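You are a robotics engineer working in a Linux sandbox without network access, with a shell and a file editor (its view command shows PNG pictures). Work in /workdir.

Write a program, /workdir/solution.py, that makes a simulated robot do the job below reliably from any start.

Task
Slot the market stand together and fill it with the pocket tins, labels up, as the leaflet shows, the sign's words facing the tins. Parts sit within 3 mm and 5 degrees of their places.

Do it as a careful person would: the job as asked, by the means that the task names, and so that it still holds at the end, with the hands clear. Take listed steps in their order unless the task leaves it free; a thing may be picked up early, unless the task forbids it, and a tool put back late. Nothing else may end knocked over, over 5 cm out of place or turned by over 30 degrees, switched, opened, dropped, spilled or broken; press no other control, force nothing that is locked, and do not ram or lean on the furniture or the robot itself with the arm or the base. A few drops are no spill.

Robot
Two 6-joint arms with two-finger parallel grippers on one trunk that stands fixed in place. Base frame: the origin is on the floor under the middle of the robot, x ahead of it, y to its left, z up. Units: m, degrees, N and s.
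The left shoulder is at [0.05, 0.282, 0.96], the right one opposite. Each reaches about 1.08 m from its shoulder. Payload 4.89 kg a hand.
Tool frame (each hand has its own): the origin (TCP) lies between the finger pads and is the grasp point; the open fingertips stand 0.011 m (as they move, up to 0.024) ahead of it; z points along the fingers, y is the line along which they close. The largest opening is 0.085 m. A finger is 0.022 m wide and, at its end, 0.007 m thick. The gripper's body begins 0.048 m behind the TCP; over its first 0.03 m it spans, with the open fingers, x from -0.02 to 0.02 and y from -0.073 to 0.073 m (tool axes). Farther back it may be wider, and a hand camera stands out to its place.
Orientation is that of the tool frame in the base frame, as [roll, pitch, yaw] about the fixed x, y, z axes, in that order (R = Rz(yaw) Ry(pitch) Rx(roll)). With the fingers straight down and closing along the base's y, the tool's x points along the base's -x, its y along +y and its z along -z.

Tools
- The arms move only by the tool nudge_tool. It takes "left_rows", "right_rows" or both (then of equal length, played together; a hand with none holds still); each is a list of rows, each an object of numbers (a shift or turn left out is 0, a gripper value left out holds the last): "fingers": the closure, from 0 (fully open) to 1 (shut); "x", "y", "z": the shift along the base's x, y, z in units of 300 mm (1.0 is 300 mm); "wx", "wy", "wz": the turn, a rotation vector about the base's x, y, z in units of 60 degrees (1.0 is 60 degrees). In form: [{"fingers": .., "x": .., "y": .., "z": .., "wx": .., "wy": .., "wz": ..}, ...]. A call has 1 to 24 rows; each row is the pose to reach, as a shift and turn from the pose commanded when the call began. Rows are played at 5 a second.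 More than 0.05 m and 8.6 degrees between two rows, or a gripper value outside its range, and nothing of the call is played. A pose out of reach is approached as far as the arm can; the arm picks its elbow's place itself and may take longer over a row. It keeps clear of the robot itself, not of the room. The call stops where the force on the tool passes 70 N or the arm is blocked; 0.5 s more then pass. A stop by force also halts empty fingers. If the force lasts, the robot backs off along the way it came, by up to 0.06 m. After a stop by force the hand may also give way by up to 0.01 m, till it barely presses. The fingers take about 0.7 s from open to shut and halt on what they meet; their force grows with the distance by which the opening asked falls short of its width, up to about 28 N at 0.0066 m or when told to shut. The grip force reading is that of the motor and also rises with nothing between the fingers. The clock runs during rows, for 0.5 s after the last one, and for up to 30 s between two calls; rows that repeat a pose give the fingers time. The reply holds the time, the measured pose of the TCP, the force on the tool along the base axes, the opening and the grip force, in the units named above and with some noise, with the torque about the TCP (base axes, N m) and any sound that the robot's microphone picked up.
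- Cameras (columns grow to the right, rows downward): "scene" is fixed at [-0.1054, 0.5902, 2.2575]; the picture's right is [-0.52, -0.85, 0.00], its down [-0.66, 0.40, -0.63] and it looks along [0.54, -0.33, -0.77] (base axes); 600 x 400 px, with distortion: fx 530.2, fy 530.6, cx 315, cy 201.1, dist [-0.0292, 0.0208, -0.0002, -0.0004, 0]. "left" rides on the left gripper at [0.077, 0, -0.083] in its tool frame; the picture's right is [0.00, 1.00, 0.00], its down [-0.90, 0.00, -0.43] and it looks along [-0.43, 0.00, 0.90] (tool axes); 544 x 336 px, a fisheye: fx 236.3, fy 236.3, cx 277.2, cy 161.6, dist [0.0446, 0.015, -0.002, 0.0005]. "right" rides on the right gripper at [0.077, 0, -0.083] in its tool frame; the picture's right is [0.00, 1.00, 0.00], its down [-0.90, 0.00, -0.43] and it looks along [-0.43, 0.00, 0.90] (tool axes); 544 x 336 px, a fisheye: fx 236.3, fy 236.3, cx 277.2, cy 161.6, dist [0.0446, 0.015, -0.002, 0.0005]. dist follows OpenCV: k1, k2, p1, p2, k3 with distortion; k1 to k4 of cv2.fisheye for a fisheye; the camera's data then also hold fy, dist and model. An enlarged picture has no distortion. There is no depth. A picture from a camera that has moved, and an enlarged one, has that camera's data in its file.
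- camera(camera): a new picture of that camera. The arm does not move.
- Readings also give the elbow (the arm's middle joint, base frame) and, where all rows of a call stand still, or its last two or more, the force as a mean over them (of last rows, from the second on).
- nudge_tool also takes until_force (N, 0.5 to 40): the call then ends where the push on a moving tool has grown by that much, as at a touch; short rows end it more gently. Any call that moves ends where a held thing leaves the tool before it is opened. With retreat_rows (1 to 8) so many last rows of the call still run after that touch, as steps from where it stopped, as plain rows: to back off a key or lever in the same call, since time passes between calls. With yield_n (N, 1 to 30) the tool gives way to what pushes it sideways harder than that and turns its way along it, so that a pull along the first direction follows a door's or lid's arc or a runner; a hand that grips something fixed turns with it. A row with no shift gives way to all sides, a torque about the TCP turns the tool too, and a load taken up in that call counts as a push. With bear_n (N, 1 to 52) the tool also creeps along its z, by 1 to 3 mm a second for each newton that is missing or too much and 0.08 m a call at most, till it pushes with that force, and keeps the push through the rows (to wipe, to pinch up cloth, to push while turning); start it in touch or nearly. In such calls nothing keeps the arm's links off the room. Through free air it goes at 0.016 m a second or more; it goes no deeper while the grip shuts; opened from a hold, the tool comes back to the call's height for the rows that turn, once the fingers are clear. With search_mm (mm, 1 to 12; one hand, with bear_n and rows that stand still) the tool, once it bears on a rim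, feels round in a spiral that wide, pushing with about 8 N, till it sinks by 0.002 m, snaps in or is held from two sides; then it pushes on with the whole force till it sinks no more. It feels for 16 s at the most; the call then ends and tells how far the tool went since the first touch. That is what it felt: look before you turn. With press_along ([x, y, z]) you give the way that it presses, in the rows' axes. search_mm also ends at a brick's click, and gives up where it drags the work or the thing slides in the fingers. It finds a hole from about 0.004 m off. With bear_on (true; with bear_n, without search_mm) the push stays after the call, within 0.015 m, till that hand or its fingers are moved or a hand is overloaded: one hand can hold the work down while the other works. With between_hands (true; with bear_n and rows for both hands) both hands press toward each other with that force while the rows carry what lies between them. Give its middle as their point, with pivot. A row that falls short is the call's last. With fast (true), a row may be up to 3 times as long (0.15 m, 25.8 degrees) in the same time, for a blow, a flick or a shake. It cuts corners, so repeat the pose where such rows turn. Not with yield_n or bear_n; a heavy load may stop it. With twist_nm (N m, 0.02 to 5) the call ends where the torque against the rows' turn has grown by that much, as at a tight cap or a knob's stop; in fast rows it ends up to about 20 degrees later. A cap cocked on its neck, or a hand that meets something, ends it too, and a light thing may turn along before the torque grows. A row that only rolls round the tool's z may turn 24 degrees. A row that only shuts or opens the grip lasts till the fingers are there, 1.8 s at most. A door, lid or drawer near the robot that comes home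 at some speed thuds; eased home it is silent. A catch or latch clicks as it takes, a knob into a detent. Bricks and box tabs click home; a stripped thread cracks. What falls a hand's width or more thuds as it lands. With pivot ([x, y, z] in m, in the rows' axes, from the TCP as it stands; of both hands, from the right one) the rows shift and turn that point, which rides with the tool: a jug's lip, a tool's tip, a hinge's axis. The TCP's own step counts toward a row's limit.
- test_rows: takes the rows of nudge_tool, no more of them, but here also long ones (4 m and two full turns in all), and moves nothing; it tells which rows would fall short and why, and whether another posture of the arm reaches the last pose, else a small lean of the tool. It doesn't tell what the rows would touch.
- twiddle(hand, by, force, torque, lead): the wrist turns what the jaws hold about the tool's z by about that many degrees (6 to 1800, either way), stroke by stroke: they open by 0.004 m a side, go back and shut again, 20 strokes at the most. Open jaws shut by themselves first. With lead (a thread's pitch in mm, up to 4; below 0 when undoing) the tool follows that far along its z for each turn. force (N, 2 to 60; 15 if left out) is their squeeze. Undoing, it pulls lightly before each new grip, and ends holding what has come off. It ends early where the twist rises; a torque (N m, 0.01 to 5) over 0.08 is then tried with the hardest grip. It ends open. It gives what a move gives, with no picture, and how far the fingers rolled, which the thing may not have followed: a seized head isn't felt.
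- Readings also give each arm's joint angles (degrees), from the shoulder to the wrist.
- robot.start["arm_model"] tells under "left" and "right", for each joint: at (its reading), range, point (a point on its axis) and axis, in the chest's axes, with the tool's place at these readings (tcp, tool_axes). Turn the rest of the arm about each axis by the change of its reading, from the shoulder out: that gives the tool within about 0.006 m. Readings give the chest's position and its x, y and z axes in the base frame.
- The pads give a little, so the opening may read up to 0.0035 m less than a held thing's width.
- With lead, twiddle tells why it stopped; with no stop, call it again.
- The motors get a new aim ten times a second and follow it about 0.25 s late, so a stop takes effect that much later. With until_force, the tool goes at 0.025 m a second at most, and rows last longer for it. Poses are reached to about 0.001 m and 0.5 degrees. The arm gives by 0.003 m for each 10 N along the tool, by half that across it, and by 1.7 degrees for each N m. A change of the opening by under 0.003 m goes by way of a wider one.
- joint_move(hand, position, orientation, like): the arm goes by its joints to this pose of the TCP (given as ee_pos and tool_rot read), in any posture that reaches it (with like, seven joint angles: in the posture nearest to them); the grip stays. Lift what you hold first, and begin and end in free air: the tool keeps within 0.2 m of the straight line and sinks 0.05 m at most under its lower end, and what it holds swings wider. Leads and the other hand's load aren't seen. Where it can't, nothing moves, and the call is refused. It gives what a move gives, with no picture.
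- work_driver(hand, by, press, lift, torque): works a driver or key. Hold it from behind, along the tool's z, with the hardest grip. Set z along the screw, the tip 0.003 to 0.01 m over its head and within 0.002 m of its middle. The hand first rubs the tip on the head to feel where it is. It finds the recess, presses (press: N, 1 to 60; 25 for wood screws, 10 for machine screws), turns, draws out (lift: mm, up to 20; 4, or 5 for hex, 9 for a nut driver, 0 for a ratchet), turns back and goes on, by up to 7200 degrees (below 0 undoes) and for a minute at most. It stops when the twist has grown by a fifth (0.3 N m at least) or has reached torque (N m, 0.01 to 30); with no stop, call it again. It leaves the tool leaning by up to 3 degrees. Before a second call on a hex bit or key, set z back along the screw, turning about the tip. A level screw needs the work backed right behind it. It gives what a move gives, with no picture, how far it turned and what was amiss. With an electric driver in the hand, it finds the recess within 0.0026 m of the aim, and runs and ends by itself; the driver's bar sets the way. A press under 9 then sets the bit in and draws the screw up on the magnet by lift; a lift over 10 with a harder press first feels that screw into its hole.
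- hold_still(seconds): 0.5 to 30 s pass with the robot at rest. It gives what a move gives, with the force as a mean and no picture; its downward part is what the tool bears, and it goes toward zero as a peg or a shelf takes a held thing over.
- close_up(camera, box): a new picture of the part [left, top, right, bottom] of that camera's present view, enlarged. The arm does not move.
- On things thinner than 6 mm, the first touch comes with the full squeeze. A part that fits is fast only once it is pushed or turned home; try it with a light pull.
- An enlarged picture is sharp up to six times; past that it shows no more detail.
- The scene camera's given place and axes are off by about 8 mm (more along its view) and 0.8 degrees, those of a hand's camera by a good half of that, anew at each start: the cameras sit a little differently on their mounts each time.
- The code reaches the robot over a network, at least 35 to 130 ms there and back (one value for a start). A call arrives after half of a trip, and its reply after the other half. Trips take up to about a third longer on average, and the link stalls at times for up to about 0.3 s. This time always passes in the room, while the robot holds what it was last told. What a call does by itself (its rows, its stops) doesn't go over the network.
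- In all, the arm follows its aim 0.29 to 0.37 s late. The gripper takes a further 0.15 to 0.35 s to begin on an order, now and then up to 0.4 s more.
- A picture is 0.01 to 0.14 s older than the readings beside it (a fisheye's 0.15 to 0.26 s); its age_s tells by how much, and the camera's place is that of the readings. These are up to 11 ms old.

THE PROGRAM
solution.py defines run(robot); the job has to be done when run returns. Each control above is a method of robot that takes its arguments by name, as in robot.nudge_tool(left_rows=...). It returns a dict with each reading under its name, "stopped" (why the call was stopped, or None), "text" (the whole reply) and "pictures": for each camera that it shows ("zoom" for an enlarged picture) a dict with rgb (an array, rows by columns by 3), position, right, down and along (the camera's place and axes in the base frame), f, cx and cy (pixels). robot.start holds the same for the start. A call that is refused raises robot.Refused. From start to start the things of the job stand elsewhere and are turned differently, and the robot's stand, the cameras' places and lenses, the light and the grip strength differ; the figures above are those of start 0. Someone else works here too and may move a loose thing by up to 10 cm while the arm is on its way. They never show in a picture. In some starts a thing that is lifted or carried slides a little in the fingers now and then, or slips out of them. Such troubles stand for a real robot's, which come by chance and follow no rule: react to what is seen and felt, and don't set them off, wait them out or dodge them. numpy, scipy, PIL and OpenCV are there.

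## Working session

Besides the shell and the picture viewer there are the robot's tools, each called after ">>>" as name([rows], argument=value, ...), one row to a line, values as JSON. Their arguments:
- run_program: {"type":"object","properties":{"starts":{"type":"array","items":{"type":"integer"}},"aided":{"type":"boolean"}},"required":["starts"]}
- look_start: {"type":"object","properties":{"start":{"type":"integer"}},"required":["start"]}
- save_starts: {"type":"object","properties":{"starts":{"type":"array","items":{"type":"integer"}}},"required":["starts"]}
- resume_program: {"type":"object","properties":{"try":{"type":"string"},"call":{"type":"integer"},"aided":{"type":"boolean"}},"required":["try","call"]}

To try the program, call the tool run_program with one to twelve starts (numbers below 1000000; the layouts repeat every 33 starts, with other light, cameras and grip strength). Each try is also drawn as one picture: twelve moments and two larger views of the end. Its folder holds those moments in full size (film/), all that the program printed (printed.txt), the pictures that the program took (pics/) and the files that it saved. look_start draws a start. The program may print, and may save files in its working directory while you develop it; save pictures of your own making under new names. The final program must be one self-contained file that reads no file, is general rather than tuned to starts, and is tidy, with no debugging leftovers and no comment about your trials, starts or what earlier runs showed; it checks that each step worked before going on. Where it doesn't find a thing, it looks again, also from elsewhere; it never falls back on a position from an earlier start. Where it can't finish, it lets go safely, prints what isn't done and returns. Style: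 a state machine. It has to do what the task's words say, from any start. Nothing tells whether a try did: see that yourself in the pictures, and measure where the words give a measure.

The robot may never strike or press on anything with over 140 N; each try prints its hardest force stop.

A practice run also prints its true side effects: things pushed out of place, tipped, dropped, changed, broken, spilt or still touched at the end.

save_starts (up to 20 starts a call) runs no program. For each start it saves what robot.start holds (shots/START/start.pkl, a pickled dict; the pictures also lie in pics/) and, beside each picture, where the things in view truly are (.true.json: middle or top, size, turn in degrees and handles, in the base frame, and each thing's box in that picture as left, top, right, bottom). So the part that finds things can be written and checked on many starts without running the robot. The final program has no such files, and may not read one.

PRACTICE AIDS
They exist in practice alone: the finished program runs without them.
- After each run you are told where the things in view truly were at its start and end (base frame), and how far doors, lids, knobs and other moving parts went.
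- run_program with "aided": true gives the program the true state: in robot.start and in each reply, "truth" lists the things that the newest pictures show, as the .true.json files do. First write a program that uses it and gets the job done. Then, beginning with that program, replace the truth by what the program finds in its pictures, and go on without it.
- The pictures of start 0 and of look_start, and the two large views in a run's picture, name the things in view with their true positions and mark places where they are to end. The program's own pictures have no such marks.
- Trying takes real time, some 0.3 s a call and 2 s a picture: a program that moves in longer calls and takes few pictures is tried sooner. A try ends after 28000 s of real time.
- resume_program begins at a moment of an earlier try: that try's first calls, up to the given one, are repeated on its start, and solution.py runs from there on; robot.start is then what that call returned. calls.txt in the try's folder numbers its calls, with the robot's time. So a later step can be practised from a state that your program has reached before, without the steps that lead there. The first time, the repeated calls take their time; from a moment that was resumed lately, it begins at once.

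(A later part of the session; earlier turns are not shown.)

>>> run_program(starts=[521,522,523,524,525,526,527,528,529,530,531,532])

```text
start 521: the program ran to its end; ended at 765 s after 344 calls; force stops 0; side effects: none; picture: runs/039_start521/film.png
truly, at the start (base frame, m): stand plinth middle [0.838, 0.002, 0.751], turned -90.0 degrees; stepped side middle [0.837, -0.368, 0.825], turned -90.0 degrees; stepped side middle [0.837, -0.42, 0.825], turned -90.0 degrees; tin shelf middle [0.84, 0.394, 0.762], turned -2.0 degrees; calendula pocket tin middle [0.645, -0.28, 0.749], turned -146.0 degrees; calendula pocket tin middle [0.652, -0.355, 0.749], turned 41.0 degrees; calendula pocket tin middle [0.913, -0.19, 0.758], turned -16.0 degrees; tin shelf middle [0.837, 0.316, 0.762], turned -2.0 degrees; comfrey pocket tin middle [0.651, -0.053, 0.749], turned 39.0 degrees; comfrey pocket tin middle [0.822, -0.191, 0.758], turned 155.0 degrees; comfrey pocket tin middle [0.913, -0.25, 0.758], turned 84.0 degrees; tin shelf middle [0.834, 0.238, 0.762], turned -2.0 degrees; lavender pocket tin middle [0.663, -0.142, 0.749], turned 105.0 degrees; lavender pocket tin middle [0.765, -0.261, 0.758], turned -156.0 degrees; lavender pocket tin middle [1.013, -0.263, 0.749], turned -22.0 degrees; green sign middle [0.831, 0.168, 0.78], turned -2.0 degrees
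truly, at the end (base frame, m): stand plinth middle [0.838, 0.002, 0.751], turned -90.0 degrees; stepped side middle [0.845, 0.1, 0.824], turned -90.0 degrees; stepped side middle [0.844, -0.096, 0.824], turned -90.0 degrees; tin shelf middle [0.773, 0.002, 0.787], turned -90.0 degrees; calendula pocket tin middle [0.773, 0.062, 0.797], turned -131.0 degrees; calendula pocket tin middle [0.772, 0.002, 0.797], turned 71.0 degrees; calendula pocket tin middle [0.772, -0.058, 0.797], turned -31.0 degrees; tin shelf middle [0.832, 0.002, 0.817], turned -91.0 degrees; comfrey pocket tin middle [0.831, 0.062, 0.827], turned 39.0 degrees; comfrey pocket tin middle [0.831, 0.001, 0.827], turned 169.0 degrees; comfrey pocket tin middle [0.831, -0.058, 0.827], turned 99.0 degrees; tin shelf middle [0.89, 0.002, 0.847], turned -90.0 degrees; lavender pocket tin middle [0.891, 0.062, 0.857], turned 108.0 degrees; lavender pocket tin middle [0.891, 0.002, 0.857], turned -142.0 degrees; lavender pocket tin middle [0.89, -0.059, 0.857], turned -26.0 degrees; green sign middle [0.932, 0.001, 0.899], turned -91.0 degrees
The stand is assembled and filled.
344 764s cpu 125 s

start 522: the program ran to its end; ended at 709 s after 319 calls; force stops 0; side effects: none; picture: runs/039_start522/film.png
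truly, at the start (base frame, m): stand plinth middle [0.888, 0.002, 0.751], turned -90.0 degrees; stepped side middle [0.887, -0.368, 0.825], turned -90.0 degrees; stepped side middle [0.887, -0.42, 0.825], turned -90.0 degrees; tin shelf middle [0.854, 0.408, 0.762], turned 4.0 degrees; calendula pocket tin middle [0.702, -0.279, 0.749], turned 59.0 degrees; calendula pocket tin middle [0.778, -0.205, 0.758], turned 15.0 degrees; calendula pocket tin middle [0.963, -0.19, 0.758], turned -16.0 degrees; tin shelf middle [0.86, 0.33, 0.762], turned 4.0 degrees; comfrey pocket tin middle [0.741, -0.389, 0.756], turned -49.0 degrees; comfrey pocket tin middle [0.707, -0.148, 0.749], turned 53.0 degrees; comfrey pocket tin middle [0.963, -0.25, 0.758], turned 84.0 degrees; tin shelf middle [0.866, 0.252, 0.762], turned 4.0 degrees; lavender pocket tin middle [0.883, -0.19, 0.758], turned 110.0 degrees; lavender pocket tin middle [0.691, 0.043, 0.749], turned 92.0 degrees; lavender pocket tin middle [0.963, -0.31, 0.758], turned -176.0 degrees; green sign middle [0.871, 0.182, 0.78], turned 4.0 degrees
truly, at the end (base frame, m): stand plinth middle [0.888, 0.002, 0.751], turned -90.0 degrees; stepped side middle [0.895, 0.1, 0.824], turned -90.0 degrees; stepped side middle [0.895, -0.096, 0.824], turned -90.0 degrees; tin shelf middle [0.825, 0.002, 0.787], turned -90.0 degrees; calendula pocket tin middle [0.825, 0.062, 0.797], turned 75.0 degrees; calendula pocket tin middle [0.824, 0.003, 0.797], turned 30.0 degrees; calendula pocket tin middle [0.824, -0.057, 0.797], turned -31.0 degrees; tin shelf middle [0.882, 0.002, 0.817], turned -90.0 degrees; comfrey pocket tin middle [0.882, 0.063, 0.827], turned -17.0 degrees; comfrey pocket tin middle [0.882, 0.003,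 0.827], turned 53.0 degrees; comfrey pocket tin middle [0.88, -0.058, 0.827], turned 54.0 degrees; tin shelf middle [0.939, 0.001, 0.847], turned -90.0 degrees; lavender pocket tin middle [0.938, 0.001, 0.857], turned 125.0 degrees; lavender pocket tin middle [0.94, 0.061, 0.857], turned 107.0 degrees; lavender pocket tin middle [0.939, -0.059, 0.857], turned -161.0 degrees; green sign middle [0.982, 0.001, 0.899], turned -90.0 degrees
The stand is assembled and filled.
319 708s cpu 108 s

start 523: the program ran to its end; ended at 697 s after 328 calls; force stops 0; side effects: none; picture: runs/039_start523/film.png
truly, at the start (base frame, m): stand plinth middle [0.888, 0.002, 0.751], turned -90.0 degrees; stepped side middle [0.87, -0.376, 0.825], turned -97.0 degrees; stepped side middle [0.864, -0.427, 0.825], turned -97.0 degrees; tin shelf middle [0.887, 0.387, 0.762], turned -3.0 degrees; calendula pocket tin middle [0.882, -0.258, 0.758], turned -97.0 degrees; calendula pocket tin middle [0.728, -0.287, 0.755], turned 26.0 degrees; calendula pocket tin middle [0.969, -0.209, 0.758], turned -23.0 degrees; tin shelf middle [0.882, 0.309, 0.762], turned -3.0 degrees; comfrey pocket tin middle [0.707, 0.055, 0.749], turned -37.0 degrees; comfrey pocket tin middle [0.712, -0.366, 0.754], turned -150.0 degrees; comfrey pocket tin middle [0.88, -0.197, 0.758], turned 159.0 degrees; tin shelf middle [0.878, 0.231, 0.762], turned -3.0 degrees; lavender pocket tin middle [0.806, -0.214, 0.758], turned -103.0 degrees; lavender pocket tin middle [0.749, -0.186, 0.757], turned 83.0 degrees; lavender pocket tin middle [0.953, -0.328, 0.758], turned 177.0 degrees; green sign middle [0.874, 0.161, 0.78], turned -3.0 degrees
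truly, at the end (base frame, m): stand plinth middle [0.888, 0.002, 0.751], turned -90.0 degrees; stepped side middle [0.895, -0.096, 0.824], turned -90.0 degrees; stepped side middle [0.896, 0.1, 0.824], turned -90.0 degrees; tin shelf middle [0.824, 0.002, 0.787], turned -90.0 degrees; calendula pocket tin middle [0.824, 0.001, 0.797], turned -68.0 degrees; calendula pocket tin middle [0.825, 0.061, 0.797], turned 39.0 degrees; calendula pocket tin middle [0.823, -0.058, 0.797], turned -9.0 degrees; tin shelf middle [0.883, 0.001, 0.817], turned -90.0 degrees; comfrey pocket tin middle [0.883, 0.0, 0.827], turned -37.0 degrees; comfrey pocket tin middle [0.883, 0.061, 0.827], turned -121.0 degrees; comfrey pocket tin middle [0.884, -0.059, 0.827], turned 175.0 degrees; tin shelf middle [0.941, 0.002, 0.847], turned -90.0 degrees; lavender pocket tin middle [0.94, 0.002, 0.857], turned -88.0 degrees; lavender pocket tin middle [0.942, 0.061, 0.857], turned 97.0 degrees; lavender pocket tin middle [0.94, -0.058, 0.857], turned -169.0 degrees; green sign middle [0.982, 0.001, 0.899], turned -90.0 degrees
The stand is assembled and filled.
328 697s cpu 99 s

start 524: the program ran to its end; ended at 757 s after 342 calls; force stops 0; side effects: none; picture: runs/039_start524/film.png
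truly, at the start (base frame, m): stand plinth middle [0.838, 0.002, 0.751], turned -90.0 degrees; stepped side middle [0.837, -0.368, 0.825], turned -90.0 degrees; stepped side middle [0.837, -0.42, 0.825], turned -90.0 degrees; tin shelf middle [0.803, 0.411, 0.762], turned 8.0 degrees; calendula pocket tin middle [0.815, -0.197, 0.758], turned -136.0 degrees; calendula pocket tin middle [0.663, -0.332, 0.749], turned -164.0 degrees; calendula pocket tin middle [0.913, -0.19, 0.758], turned -16.0 degrees; tin shelf middle [0.813, 0.334, 0.762], turned 8.0 degrees; comfrey pocket tin middle [0.659, -0.001, 0.749], turned -66.0 degrees; comfrey pocket tin middle [0.833, -0.31, 0.758], turned 47.0 degrees; comfrey pocket tin middle [0.913, -0.25, 0.758], turned 84.0 degrees; tin shelf middle [0.824, 0.257, 0.762], turned 8.0 degrees; lavender pocket tin middle [0.666, -0.133, 0.749], turned 153.0 degrees; lavender pocket tin middle [0.75, -0.322, 0.758], turned -122.0 degrees; lavender pocket tin middle [1.012, -0.32, 0.749], turned 47.0 degrees; green sign middle [0.833, 0.187, 0.78], turned 8.0 degrees
truly, at the end (base frame, m): stand plinth middle [0.838, 0.002, 0.751], turned -90.0 degrees; stepped side middle [0.846, 0.1, 0.824], turned -90.0 degrees; stepped side middle [0.846, -0.096, 0.824], turned -90.0 degrees; tin shelf middle [0.775, 0.001, 0.787], turned -90.0 degrees; calendula pocket tin middle [0.776, 0.001, 0.797], turned -122.0 degrees; calendula pocket tin middle [0.775, 0.06, 0.797], turned -148.0 degrees; calendula pocket tin middle [0.776, -0.06, 0.797], turned -32.0 degrees; tin shelf middle [0.832, 0.001, 0.817], turned -90.0 degrees; comfrey pocket tin middle [0.831, 0.061, 0.827], turned -68.0 degrees; comfrey pocket tin middle [0.832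, 0.002, 0.827], turned 62.0 degrees; comfrey pocket tin middle [0.832, -0.059, 0.827], turned 99.0 degrees; tin shelf middle [0.891, 0.001, 0.847], turned -90.0 degrees; lavender pocket tin middle [0.891, 0.06, 0.857], turned 153.0 degrees; lavender pocket tin middle [0.891, 0.001, 0.857], turned -77.0 degrees; lavender pocket tin middle [0.891, -0.058, 0.857], turned 62.0 degrees; green sign middle [0.933, 0.001, 0.899], turned -90.0 degrees
The stand is assembled and filled.
342 757s cpu 115 s

start 525: the program ran to its end; ended at 659 s after 304 calls; force stops 0; side effects: none; picture: runs/039_start525/film.png
truly, at the start (base frame, m): stand plinth middle [0.665, -0.52, 0.751], turned -135.0 degrees; stepped side middle [0.402, -0.781, 0.825], turned -135.0 degrees; stepped side middle [0.366, -0.818, 0.825], turned -135.0 degrees; tin shelf middle [0.936, -0.224, 0.762], turned -46.0 degrees; calendula pocket tin middle [0.483, -0.695, 0.758], turned -135.0 degrees; calendula pocket tin middle [0.374, -0.684, 0.758], turned -165.0 degrees; calendula pocket tin middle [0.582, -0.709, 0.758], turned -61.0 degrees; tin shelf middle [0.88, -0.278, 0.762], turned -46.0 degrees; comfrey pocket tin middle [0.469, -0.596, 0.758], turned -35.0 degrees; comfrey pocket tin middle [0.384, -0.535, 0.749], turned -157.0 degrees; comfrey pocket tin middle [0.54, -0.752, 0.758], turned 39.0 degrees; tin shelf middle [0.824, -0.332, 0.762], turned -46.0 degrees; lavender pocket tin middle [0.481, -0.469, 0.749], turned -30.0 degrees; lavender pocket tin middle [0.426, -0.639, 0.758], turned 102.0 degrees; lavender pocket tin middle [0.497, -0.794, 0.758], turned 139.0 degrees; green sign middle [0.773, -0.381, 0.78], turned -46.0 degrees
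truly, at the end (base frame, m): stand plinth middle [0.665, -0.52, 0.751], turned -135.0 degrees; stepped side middle [0.739, -0.457, 0.824], turned -135.0 degrees; stepped side middle [0.6, -0.595, 0.824], turned -135.0 degrees; tin shelf middle [0.62, -0.476, 0.787], turned 45.0 degrees; calendula pocket tin middle [0.662, -0.433, 0.797], turned -120.0 degrees; calendula pocket tin middle [0.577, -0.518, 0.797], turned -120.0 degrees; calendula pocket tin middle [0.619, -0.475, 0.797], turned -77.0 degrees; tin shelf middle [0.661, -0.517, 0.817], turned 45.0 degrees; comfrey pocket tin middle [0.618, -0.56, 0.827], turned -50.0 degrees; comfrey pocket tin middle [0.661, -0.517, 0.827], turned -23.0 degrees; comfrey pocket tin middle [0.702, -0.474, 0.827], turned 24.0 degrees; tin shelf middle [0.701, -0.558, 0.847], turned 45.0 degrees; lavender pocket tin middle [0.658, -0.6, 0.857], turned -74.0 degrees; lavender pocket tin middle [0.743, -0.515, 0.857], turned 117.0 degrees; lavender pocket tin middle [0.702, -0.558, 0.857], turned 169.0 degrees; green sign middle [0.732, -0.587, 0.899], turned -135.0 degrees
The stand is assembled and filled.
304 659s cpu 79 s

start 526: the program ran to its end; ended at 738 s after 338 calls; force stops 0; side effects: none; picture: runs/039_start526/film.png
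truly, at the start (base frame, m): stand plinth middle [0.838, 0.002, 0.751], turned -90.0 degrees; stepped side middle [0.837, -0.368, 0.825], turned -90.0 degrees; stepped side middle [0.837, -0.42, 0.825], turned -90.0 degrees; tin shelf middle [0.808, 0.405, 0.762], turned 7.0 degrees; calendula pocket tin middle [0.833, -0.25, 0.758], turned -90.0 degrees; calendula pocket tin middle [0.645, -0.185, 0.749], turned -110.0 degrees; calendula pocket tin middle [0.913, -0.19, 0.758], turned -16.0 degrees; tin shelf middle [0.818, 0.327, 0.762], turned 7.0 degrees; comfrey pocket tin middle [0.649, -0.27, 0.749], turned -113.0 degrees; comfrey pocket tin middle [0.833, -0.31, 0.758], turned 47.0 degrees; comfrey pocket tin middle [0.913, -0.25, 0.758], turned 84.0 degrees; tin shelf middle [0.828, 0.25, 0.762], turned 7.0 degrees; lavender pocket tin middle [0.753, -0.196, 0.758], turned 95.0 degrees; lavender pocket tin middle [0.765, -0.307, 0.758], turned 72.0 degrees; lavender pocket tin middle [0.691, -0.338, 0.756], turned -160.0 degrees; green sign middle [0.837, 0.18, 0.78], turned 7.0 degrees
truly, at the end (base frame, m): stand plinth middle [0.838, 0.002, 0.751], turned -90.0 degrees; stepped side middle [0.845, 0.1, 0.824], turned -90.0 degrees; stepped side middle [0.845, -0.096, 0.824], turned -90.0 degrees; tin shelf middle [0.774, 0.002, 0.787], turned -90.0 degrees; calendula pocket tin middle [0.772, 0.001, 0.797], turned -105.0 degrees; calendula pocket tin middle [0.775, 0.062, 0.797], turned -95.0 degrees; calendula pocket tin middle [0.773, -0.058, 0.797], turned -31.0 degrees; tin shelf middle [0.832, 0.002, 0.817], turned -90.0 degrees; comfrey pocket tin middle [0.832, 0.062, 0.827], turned -113.0 degrees; comfrey pocket tin middle [0.833,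 0.002, 0.827], turned 62.0 degrees; comfrey pocket tin middle [0.832, -0.057, 0.827], turned 99.0 degrees; tin shelf middle [0.89, 0.002, 0.847], turned -90.0 degrees; lavender pocket tin middle [0.889, -0.057, 0.857], turned 80.0 degrees; lavender pocket tin middle [0.889, 0.002, 0.857], turned 86.0 degrees; lavender pocket tin middle [0.89, 0.062, 0.857], turned -147.0 degrees; green sign middle [0.932, 0.001, 0.899], turned -90.0 degrees
The stand is assembled and filled.
338 738s cpu 119 s

start 527: the program ran to its end; ended at 729 s after 321 calls; force stops 0; side effects: none; picture: runs/039_start527/film.png
truly, at the start (base frame, m): stand plinth middle [0.888, -0.048, 0.751], turned -90.0 degrees; stepped side middle [0.898, -0.408, 0.825], turned -88.0 degrees; stepped side middle [0.9, -0.46, 0.825], turned -88.0 degrees; tin shelf middle [0.873, 0.36, 0.762], turned 0.0 degrees; calendula pocket tin middle [0.717, -0.342, 0.749], turned 155.0 degrees; calendula pocket tin middle [0.71, -0.199, 0.749], turned 93.0 degrees; calendula pocket tin middle [0.723, -0.1, 0.749], turned -106.0 degrees; tin shelf middle [0.874, 0.282, 0.762], turned 0.0 degrees; comfrey pocket tin middle [0.709, -0.274, 0.749], turned 88.0 degrees; comfrey pocket tin middle [0.888, -0.261, 0.758], turned 97.0 degrees; comfrey pocket tin middle [0.969, -0.287, 0.758], turned 86.0 degrees; tin shelf middle [0.874, 0.204, 0.762], turned 0.0 degrees; lavender pocket tin middle [0.784, -0.208, 0.758], turned 95.0 degrees; lavender pocket tin middle [0.838, -0.327, 0.758], turned 9.0 degrees; lavender pocket tin middle [0.972, -0.347, 0.758], turned -174.0 degrees; green sign middle [0.875, 0.134, 0.78], turned 0.0 degrees
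truly, at the end (base frame, m): stand plinth middle [0.888, -0.048, 0.751], turned -90.0 degrees; stepped side middle [0.895, 0.05, 0.824], turned -90.0 degrees; stepped side middle [0.895, -0.146, 0.824], turned -90.0 degrees; tin shelf middle [0.824, -0.048, 0.787], turned -90.0 degrees; calendula pocket tin middle [0.825, -0.048, 0.797], turned -176.0 degrees; calendula pocket tin middle [0.823, 0.012, 0.797], turned 109.0 degrees; calendula pocket tin middle [0.824, -0.107, 0.797], turned -121.0 degrees; tin shelf middle [0.883, -0.048, 0.817], turned -90.0 degrees; comfrey pocket tin middle [0.882, 0.011, 0.827], turned 103.0 degrees; comfrey pocket tin middle [0.883, -0.049, 0.827], turned 112.0 degrees; comfrey pocket tin middle [0.882, -0.108, 0.827], turned 57.0 degrees; tin shelf middle [0.94, -0.048, 0.847], turned 90.0 degrees; lavender pocket tin middle [0.94, 0.012, 0.857], turned 94.0 degrees; lavender pocket tin middle [0.939, -0.049, 0.857], turned 39.0 degrees; lavender pocket tin middle [0.94, -0.109, 0.857], turned -159.0 degrees; green sign middle [0.983, -0.049, 0.899], turned -90.0 degrees
The stand is assembled and filled.
321 729s cpu 112 s

start 528: the program ran to its end; ended at 782 s after 367 calls; force stops 0; side effects: none; picture: runs/039_start528/film.png
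truly, at the start (base frame, m): stand plinth middle [0.838, 0.002, 0.751], turned -90.0 degrees; stepped side middle [0.837, -0.368, 0.825], turned -90.0 degrees; stepped side middle [0.837, -0.42, 0.825], turned -90.0 degrees; tin shelf middle [0.831, 0.391, 0.762], turned -2.0 degrees; calendula pocket tin middle [0.659, -0.327, 0.749], turned 8.0 degrees; calendula pocket tin middle [0.65, -0.254, 0.749], turned -79.0 degrees; calendula pocket tin middle [0.913, -0.19, 0.758], turned -16.0 degrees; tin shelf middle [0.827, 0.313, 0.762], turned -2.0 degrees; comfrey pocket tin middle [0.729, -0.168, 0.758], turned 1.0 degrees; comfrey pocket tin middle [0.808, -0.184, 0.758], turned 25.0 degrees; comfrey pocket tin middle [0.913, -0.25, 0.758], turned 84.0 degrees; tin shelf middle [0.824, 0.235, 0.762], turned -2.0 degrees; lavender pocket tin middle [0.661, 0.027, 0.749], turned -20.0 degrees; lavender pocket tin middle [0.759, -0.297, 0.758], turned 113.0 degrees; lavender pocket tin middle [0.913, -0.31, 0.758], turned -176.0 degrees; green sign middle [0.821, 0.165, 0.78], turned -2.0 degrees
truly, at the end (base frame, m): stand plinth middle [0.838, 0.002, 0.751], turned -90.0 degrees; stepped side middle [0.845, 0.1, 0.824], turned -90.0 degrees; stepped side middle [0.845, -0.096, 0.824], turned -90.0 degrees; tin shelf middle [0.774, 0.002, 0.787], turned -90.0 degrees; calendula pocket tin middle [0.774, 0.062, 0.797], turned 23.0 degrees; calendula pocket tin middle [0.773, 0.003, 0.797], turned -64.0 degrees; calendula pocket tin middle [0.773, -0.059, 0.797], turned -31.0 degrees; tin shelf middle [0.832, 0.002, 0.817], turned -90.0 degrees; comfrey pocket tin middle [0.831, 0.063, 0.827], turned 1.0 degrees; comfrey pocket tin middle [0.831, 0.002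, 0.827], turned 25.0 degrees; comfrey pocket tin middle [0.833, -0.059, 0.827], turned 69.0 degrees; tin shelf middle [0.89, 0.002, 0.847], turned -90.0 degrees; lavender pocket tin middle [0.89, 0.062, 0.857], turned 27.0 degrees; lavender pocket tin middle [0.891, 0.001, 0.857], turned 129.0 degrees; lavender pocket tin middle [0.891, -0.058, 0.857], turned 169.0 degrees; green sign middle [0.932, 0.001, 0.899], turned -90.0 degrees
The stand is assembled and filled.
367 782s cpu 97 s

start 529: the program ran to its end; ended at 710 s after 326 calls; force stops 0; side effects: none; picture: runs/039_start529/film.png
truly, at the start (base frame, m): stand plinth middle [0.838, 0.002, 0.751], turned -90.0 degrees; stepped side middle [0.837, -0.368, 0.825], turned -90.0 degrees; stepped side middle [0.837, -0.42, 0.825], turned -90.0 degrees; tin shelf middle [0.815, 0.405, 0.762], turned 5.0 degrees; calendula pocket tin middle [1.01, -0.337, 0.749], turned 90.0 degrees; calendula pocket tin middle [0.753, -0.31, 0.758], turned -53.0 degrees; calendula pocket tin middle [0.913, -0.19, 0.758], turned -16.0 degrees; tin shelf middle [0.822, 0.327, 0.762], turned 5.0 degrees; comfrey pocket tin middle [0.683, -0.383, 0.754], turned 65.0 degrees; comfrey pocket tin middle [0.665, -0.313, 0.749], turned 136.0 degrees; comfrey pocket tin middle [0.685, -0.195, 0.755], turned 91.0 degrees; tin shelf middle [0.829, 0.249, 0.762], turned 5.0 degrees; lavender pocket tin middle [0.833, -0.19, 0.758], turned 110.0 degrees; lavender pocket tin middle [0.753, -0.25, 0.758], turned 147.0 degrees; lavender pocket tin middle [0.913, -0.31, 0.758], turned -176.0 degrees; green sign middle [0.835, 0.18, 0.78], turned 5.0 degrees
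truly, at the end (base frame, m): stand plinth middle [0.838, 0.002, 0.751], turned -90.0 degrees; stepped side middle [0.846, 0.1, 0.824], turned -90.0 degrees; stepped side middle [0.845, -0.096, 0.824], turned -90.0 degrees; tin shelf middle [0.774, 0.002, 0.787], turned -90.0 degrees; calendula pocket tin middle [0.775, -0.059, 0.797], turned 120.0 degrees; calendula pocket tin middle [0.774, 0.062, 0.797], turned -68.0 degrees; calendula pocket tin middle [0.773, 0.002, 0.797], turned -32.0 degrees; tin shelf middle [0.833, 0.002, 0.817], turned -90.0 degrees; comfrey pocket tin middle [0.834, 0.062, 0.827], turned 95.0 degrees; comfrey pocket tin middle [0.833, -0.058, 0.827], turned 151.0 degrees; comfrey pocket tin middle [0.833, 0.002, 0.827], turned 106.0 degrees; tin shelf middle [0.891, 0.003, 0.847], turned -90.0 degrees; lavender pocket tin middle [0.89, 0.002, 0.857], turned 127.0 degrees; lavender pocket tin middle [0.89, 0.062, 0.857], turned 162.0 degrees; lavender pocket tin middle [0.892, -0.058, 0.857], turned -171.0 degrees; green sign middle [0.933, 0.001, 0.899], turned -90.0 degrees
The stand is assembled and filled.
326 710s cpu 112 s

start 530: the program ran to its end; ended at 767 s after 350 calls; force stops 0; side effects: none; picture: runs/039_start530/film.png
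truly, at the start (base frame, m): stand plinth middle [0.838, 0.002, 0.751], turned -90.0 degrees; stepped side middle [0.84, -0.37, 0.825], turned -90.0 degrees; stepped side middle [0.84, -0.422, 0.825], turned -90.0 degrees; tin shelf middle [0.817, 0.409, 0.762], turned 0.0 degrees; calendula pocket tin middle [0.653, -0.406, 0.749], turned -76.0 degrees; calendula pocket tin middle [0.743, -0.269, 0.758], turned 45.0 degrees; calendula pocket tin middle [0.917, -0.192, 0.758], turned -16.0 degrees; tin shelf middle [0.817, 0.331, 0.762], turned 0.0 degrees; comfrey pocket tin middle [0.644, -0.082, 0.749], turned -146.0 degrees; comfrey pocket tin middle [0.836, -0.312, 0.758], turned 47.0 degrees; comfrey pocket tin middle [0.917, -0.252, 0.758], turned 84.0 degrees; tin shelf middle [0.817, 0.253, 0.762], turned 0.0 degrees; lavender pocket tin middle [0.832, -0.221, 0.758], turned 23.0 degrees; lavender pocket tin middle [0.666, 0.0, 0.749], turned 140.0 degrees; lavender pocket tin middle [0.647, -0.256, 0.749], turned 146.0 degrees; green sign middle [0.817, 0.183, 0.78], turned 0.0 degrees
truly, at the end (base frame, m): stand plinth middle [0.838, 0.002, 0.751], turned -90.0 degrees; stepped side middle [0.846, 0.1, 0.824], turned -90.0 degrees; stepped side middle [0.845, -0.096, 0.824], turned -90.0 degrees; tin shelf middle [0.774, 0.002, 0.787], turned -90.0 degrees; calendula pocket tin middle [0.774, 0.002, 0.797], turned -47.0 degrees; calendula pocket tin middle [0.774, 0.061, 0.797], turned 60.0 degrees; calendula pocket tin middle [0.773, -0.058, 0.797], turned -33.0 degrees; tin shelf middle [0.832, 0.002, 0.817], turned -90.0 degrees; comfrey pocket tin middle [0.832, 0.062, 0.827], turned -146.0 degrees; comfrey pocket tin middle [0.831, 0.001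, 0.827], turned 62.0 degrees; comfrey pocket tin middle [0.831, -0.058, 0.827], turned 98.0 degrees; tin shelf middle [0.891, 0.002, 0.847], turned -90.0 degrees; lavender pocket tin middle [0.89, -0.058, 0.857], turned 8.0 degrees; lavender pocket tin middle [0.891, 0.062, 0.857], turned 170.0 degrees; lavender pocket tin middle [0.891, 0.002, 0.857], turned 162.0 degrees; green sign middle [0.932, 0.001, 0.899], turned -90.0 degrees
The stand is assembled and filled.
350 767s cpu 109 s

start 531: the program ran to its end; ended at 712 s after 352 calls; force stops 0; side effects: none; picture: runs/039_start531/film.png
truly, at the start (base frame, m): stand plinth middle [0.838, 0.002, 0.751], turned -90.0 degrees; stepped side middle [0.837, -0.357, 0.825], turned -90.0 degrees; stepped side middle [0.837, -0.409, 0.825], turned -90.0 degrees; tin shelf middle [0.807, 0.401, 0.762], turned 8.0 degrees; calendula pocket tin middle [0.767, -0.298, 0.758], turned 128.0 degrees; calendula pocket tin middle [0.658, -0.23, 0.749], turned -57.0 degrees; calendula pocket tin middle [0.913, -0.179, 0.758], turned -16.0 degrees; tin shelf middle [0.817, 0.324, 0.762], turned 8.0 degrees; comfrey pocket tin middle [0.67, 0.004, 0.749], turned -175.0 degrees; comfrey pocket tin middle [0.681, -0.124, 0.749], turned 177.0 degrees; comfrey pocket tin middle [0.913, -0.239, 0.758], turned 84.0 degrees; tin shelf middle [0.827, 0.246, 0.762], turned 8.0 degrees; lavender pocket tin middle [0.765, -0.208, 0.758], turned -112.0 degrees; lavender pocket tin middle [0.657, -0.342, 0.749], turned 27.0 degrees; lavender pocket tin middle [0.913, -0.299, 0.758], turned -176.0 degrees; green sign middle [0.836, 0.177, 0.78], turned 8.0 degrees
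truly, at the end (base frame, m): stand plinth middle [0.838, 0.002, 0.751], turned -90.0 degrees; stepped side middle [0.844, -0.096, 0.824], turned -90.0 degrees; stepped side middle [0.845, 0.1, 0.824], turned -90.0 degrees; tin shelf middle [0.774, 0.002, 0.787], turned -90.0 degrees; calendula pocket tin middle [0.774, 0.003, 0.797], turned 143.0 degrees; calendula pocket tin middle [0.774, 0.062, 0.797], turned -42.0 degrees; calendula pocket tin middle [0.774, -0.057, 0.797], turned -46.0 degrees; tin shelf middle [0.831, 0.002, 0.817], turned -90.0 degrees; comfrey pocket tin middle [0.831, 0.002, 0.827], turned -175.0 degrees; comfrey pocket tin middle [0.832, 0.062, 0.827], turned 177.0 degrees; comfrey pocket tin middle [0.83, -0.059, 0.827], turned 69.0 degrees; tin shelf middle [0.889, 0.002, 0.847], turned -90.0 degrees; lavender pocket tin middle [0.889, 0.002, 0.857], turned -97.0 degrees; lavender pocket tin middle [0.889, 0.063, 0.857], turned 42.0 degrees; lavender pocket tin middle [0.888, -0.058, 0.857], turned 169.0 degrees; green sign middle [0.932, 0.001, 0.899], turned -90.0 degrees
The stand is assembled and filled.
352 712s cpu 95 s

start 532: the program ran to its end; ended at 754 s after 361 calls; force stops 0; side effects: none; picture: runs/039_start532/film.png
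truly, at the start (base frame, m): stand plinth middle [0.838, -0.048, 0.751], turned -90.0 degrees; stepped side middle [0.837, -0.418, 0.825], turned -90.0 degrees; stepped side middle [0.837, -0.47, 0.825], turned -90.0 degrees; tin shelf middle [0.824, 0.335, 0.762], turned -3.0 degrees; calendula pocket tin middle [0.659, -0.036, 0.749], turned -77.0 degrees; calendula pocket tin middle [0.713, -0.373, 0.758], turned 120.0 degrees; calendula pocket tin middle [0.913, -0.24, 0.758], turned -16.0 degrees; tin shelf middle [0.82, 0.257, 0.762], turned -3.0 degrees; comfrey pocket tin middle [0.753, -0.24, 0.758], turned 10.0 degrees; comfrey pocket tin middle [0.833, -0.36, 0.758], turned 47.0 degrees; comfrey pocket tin middle [1.011, -0.361, 0.749], turned -67.0 degrees; tin shelf middle [0.816, 0.18, 0.762], turned -3.0 degrees; lavender pocket tin middle [0.833, -0.24, 0.758], turned 110.0 degrees; lavender pocket tin middle [0.661, -0.242, 0.749], turned 110.0 degrees; lavender pocket tin middle [0.672, -0.136, 0.749], turned -64.0 degrees; green sign middle [0.813, 0.11, 0.78], turned -3.0 degrees
truly, at the end (base frame, m): stand plinth middle [0.838, -0.048, 0.751], turned -90.0 degrees; stepped side middle [0.845, 0.05, 0.824], turned -90.0 degrees; stepped side middle [0.844, -0.146, 0.824], turned -90.0 degrees; tin shelf middle [0.773, -0.048, 0.787], turned -90.0 degrees; calendula pocket tin middle [0.772, -0.049, 0.797], turned -77.0 degrees; calendula pocket tin middle [0.772, 0.012, 0.797], turned 147.0 degrees; calendula pocket tin middle [0.773, -0.108, 0.797], turned 14.0 degrees; tin shelf middle [0.831, -0.048, 0.817], turned -90.0 degrees; comfrey pocket tin middle [0.831, 0.011, 0.827], turned 25.0 degrees; comfrey pocket tin middle [0.83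, -0.049, 0.827], turned 76.0 degrees; comfrey pocket tin middle [0.83, -0.108, 0.827], turned -52.0 degrees; tin shelf middle [0.889, -0.048, 0.847], turned -90.0 degrees; lavender pocket tin middle [0.889, -0.107, 0.857], turned 95.0 degrees; lavender pocket tin middle [0.889, 0.012, 0.857], turned 125.0 degrees; lavender pocket tin middle [0.89, -0.047, 0.857], turned -64.0 degrees; green sign middle [0.931, -0.049, 0.899], turned -90.0 degrees
The stand is assembled and filled.
361 754s cpu 105 s
```

```bash
cd /workdir && ls && python3 sm.py 039 | head -60
```

```text
__pycache__
_a.txt
_b.txt
_e.py
_p1.txt
_p2.txt
_t.py
_v.py
bev.py
cal0.pkl
core.py
dev.py
dv.py
ed.py
exp1.py
exp10.py
exp11.py
exp2.py
exp3.py
exp4.py
exp5.py
exp6.py
exp7.py
exp8.py
exp9.py
fitp.py
hook.py
keep_021.py
kin.py
lab.pkl
lg.sh
lib0.py
mk.sh
mont.py
off.py
pics
py.sh
resume.py
rs.py
runs
sg.py
shots
sl.sh
sm.py
solution.py
src
src_031
src_033
src_035
src_ctx_bak
st.py
start0
t1.py
t2.py
t_dry.py
t_fall.py
t_fit.py
t_hand.py
t_lab.py
t_lean.py
t_meet.py
t_plan.py
t_reg.py
t_spot.py
t_tins.py
t_why.py
tab.py
tab2.py
verbose.py
vis0.py
039_start521 pecks 1011111111111111 {'SEARCH': 1, 'RECOVER': 1, 'CHOOSE': 18} 344 764s cpu 125 s
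     68 150s HALTED stopped in row 1 (right hand): the held thing left the tool; the commanded pose is now the measured one
     137 320s in hand [-0.6 0.1 -5.6] [ 0. -0.9 -0.7] [95.] 144 pad left 1.8
039_start522 pecks 111111111111111 {'CHOOSE': 17} 319 708s cpu 108 s
     108 250s in hand [-0.2 0. -4.2] [ 0. -0.8 -0.3] [86.] 150 pad left 0.5
     145 330s in hand [ 0.8 0.1 -2.8] [-0. -0.6 0. ] [69.] 36 pad right -0.4
039_start523 pecks 111111111111112 {'CHOOSE': 17} 328 697s cpu 99 s
039_start524 pecks 211111111111111 {'CHOOSE': 17} 342 757s cpu 115 s
     99 233s in hand [-0.3 2. -4. ] [-0.2 -0. -0.9] [95.] 151 pad left 2.0
     139 321s in hand [ 0.4 0.3 -5.1] [ 0.2 -2.1 -1. ] [93.] 163 pad left 2.3
     191 430s in hand [ 1.1 0. -5.6] [ 0. -0.6 -0. ] [69.] 38 pad right -0.3
     207 463s in hand [ 0.5 0.1 -4.1] [ 0. -0.1 0. ] [95.] 53 pad right -0.2
039_start525 pecks 111111111111111 {'CHOOSE': 17} 304 659s cpu 79 s
039_start526 pecks 111111111111111 {'CHOOSE': 17} 338 738s cpu 119 s
     93 221s in hand [-0.2 1.6 -6. ] [-0.1 -0.4 -0.6] [94.] 145 pad left 1.6
039_start527 pecks 111111111111111 {'CHOOSE': 17} 321 729s cpu 112 s
039_start528 pecks 151111111111111 {'SEARCH': 1, 'CHOOSE': 18, 'ALIGN': 16} 367 782s cpu 97 s
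     131 277s in hand [-0.2 0. -3.9] [-0. -0.4 -0.3] [96.] 157 pad left 0.6
039_start529 pecks 211111111111111 {'CHOOSE': 17} 326 710s cpu 112 s
     73 173s in hand [-0. 0.1 -4.5] [-0.1 -1.3 0.3] [94. 80.] 362 pad right -0.2
     131 295s in hand [-0.1 0.1 -2.6] [ 0.1 -1.4 -0.2] [94.] 152 pad left 0.5
039_start530 pecks 0111111131111111 {'SEARCH': 1, 'RECOVER': 1, 'CHOOSE': 18, 'ALIGN': 16} 350 767s cpu 109 s
     48 116s in hand [ -0. 0.4 -19.9] [-0.2 0.3 -0.2] [90. 83.] 365 pad right 0.4
     110 254s HALTED stopped in row 7 (left hand): the held thing left the tool; the commanded pose is now the measured one
     192 428s in hand [-0.5 -0.1 0.5] [-0. -5.6 0. ] [52.] 27 pad right 0.5
039_start531 pecks 111111111111111 {'CHOOSE': 17} 352 712s cpu 95 s
039_start532 pecks 111111111111111 {'SEARCH': 2, 'RECOVER': 1, 'CHOOSE': 19} 361 754s cpu 105 s
     88 199s HALTED stopped in row 7 (left hand): the held thing left the tool; the commanded pose is now the measured one
     162 342s in hand [ 0.7 -0.2 -5.8] [ 0. 0.1 -0. ] [67.] 36 pad right -0.4
```

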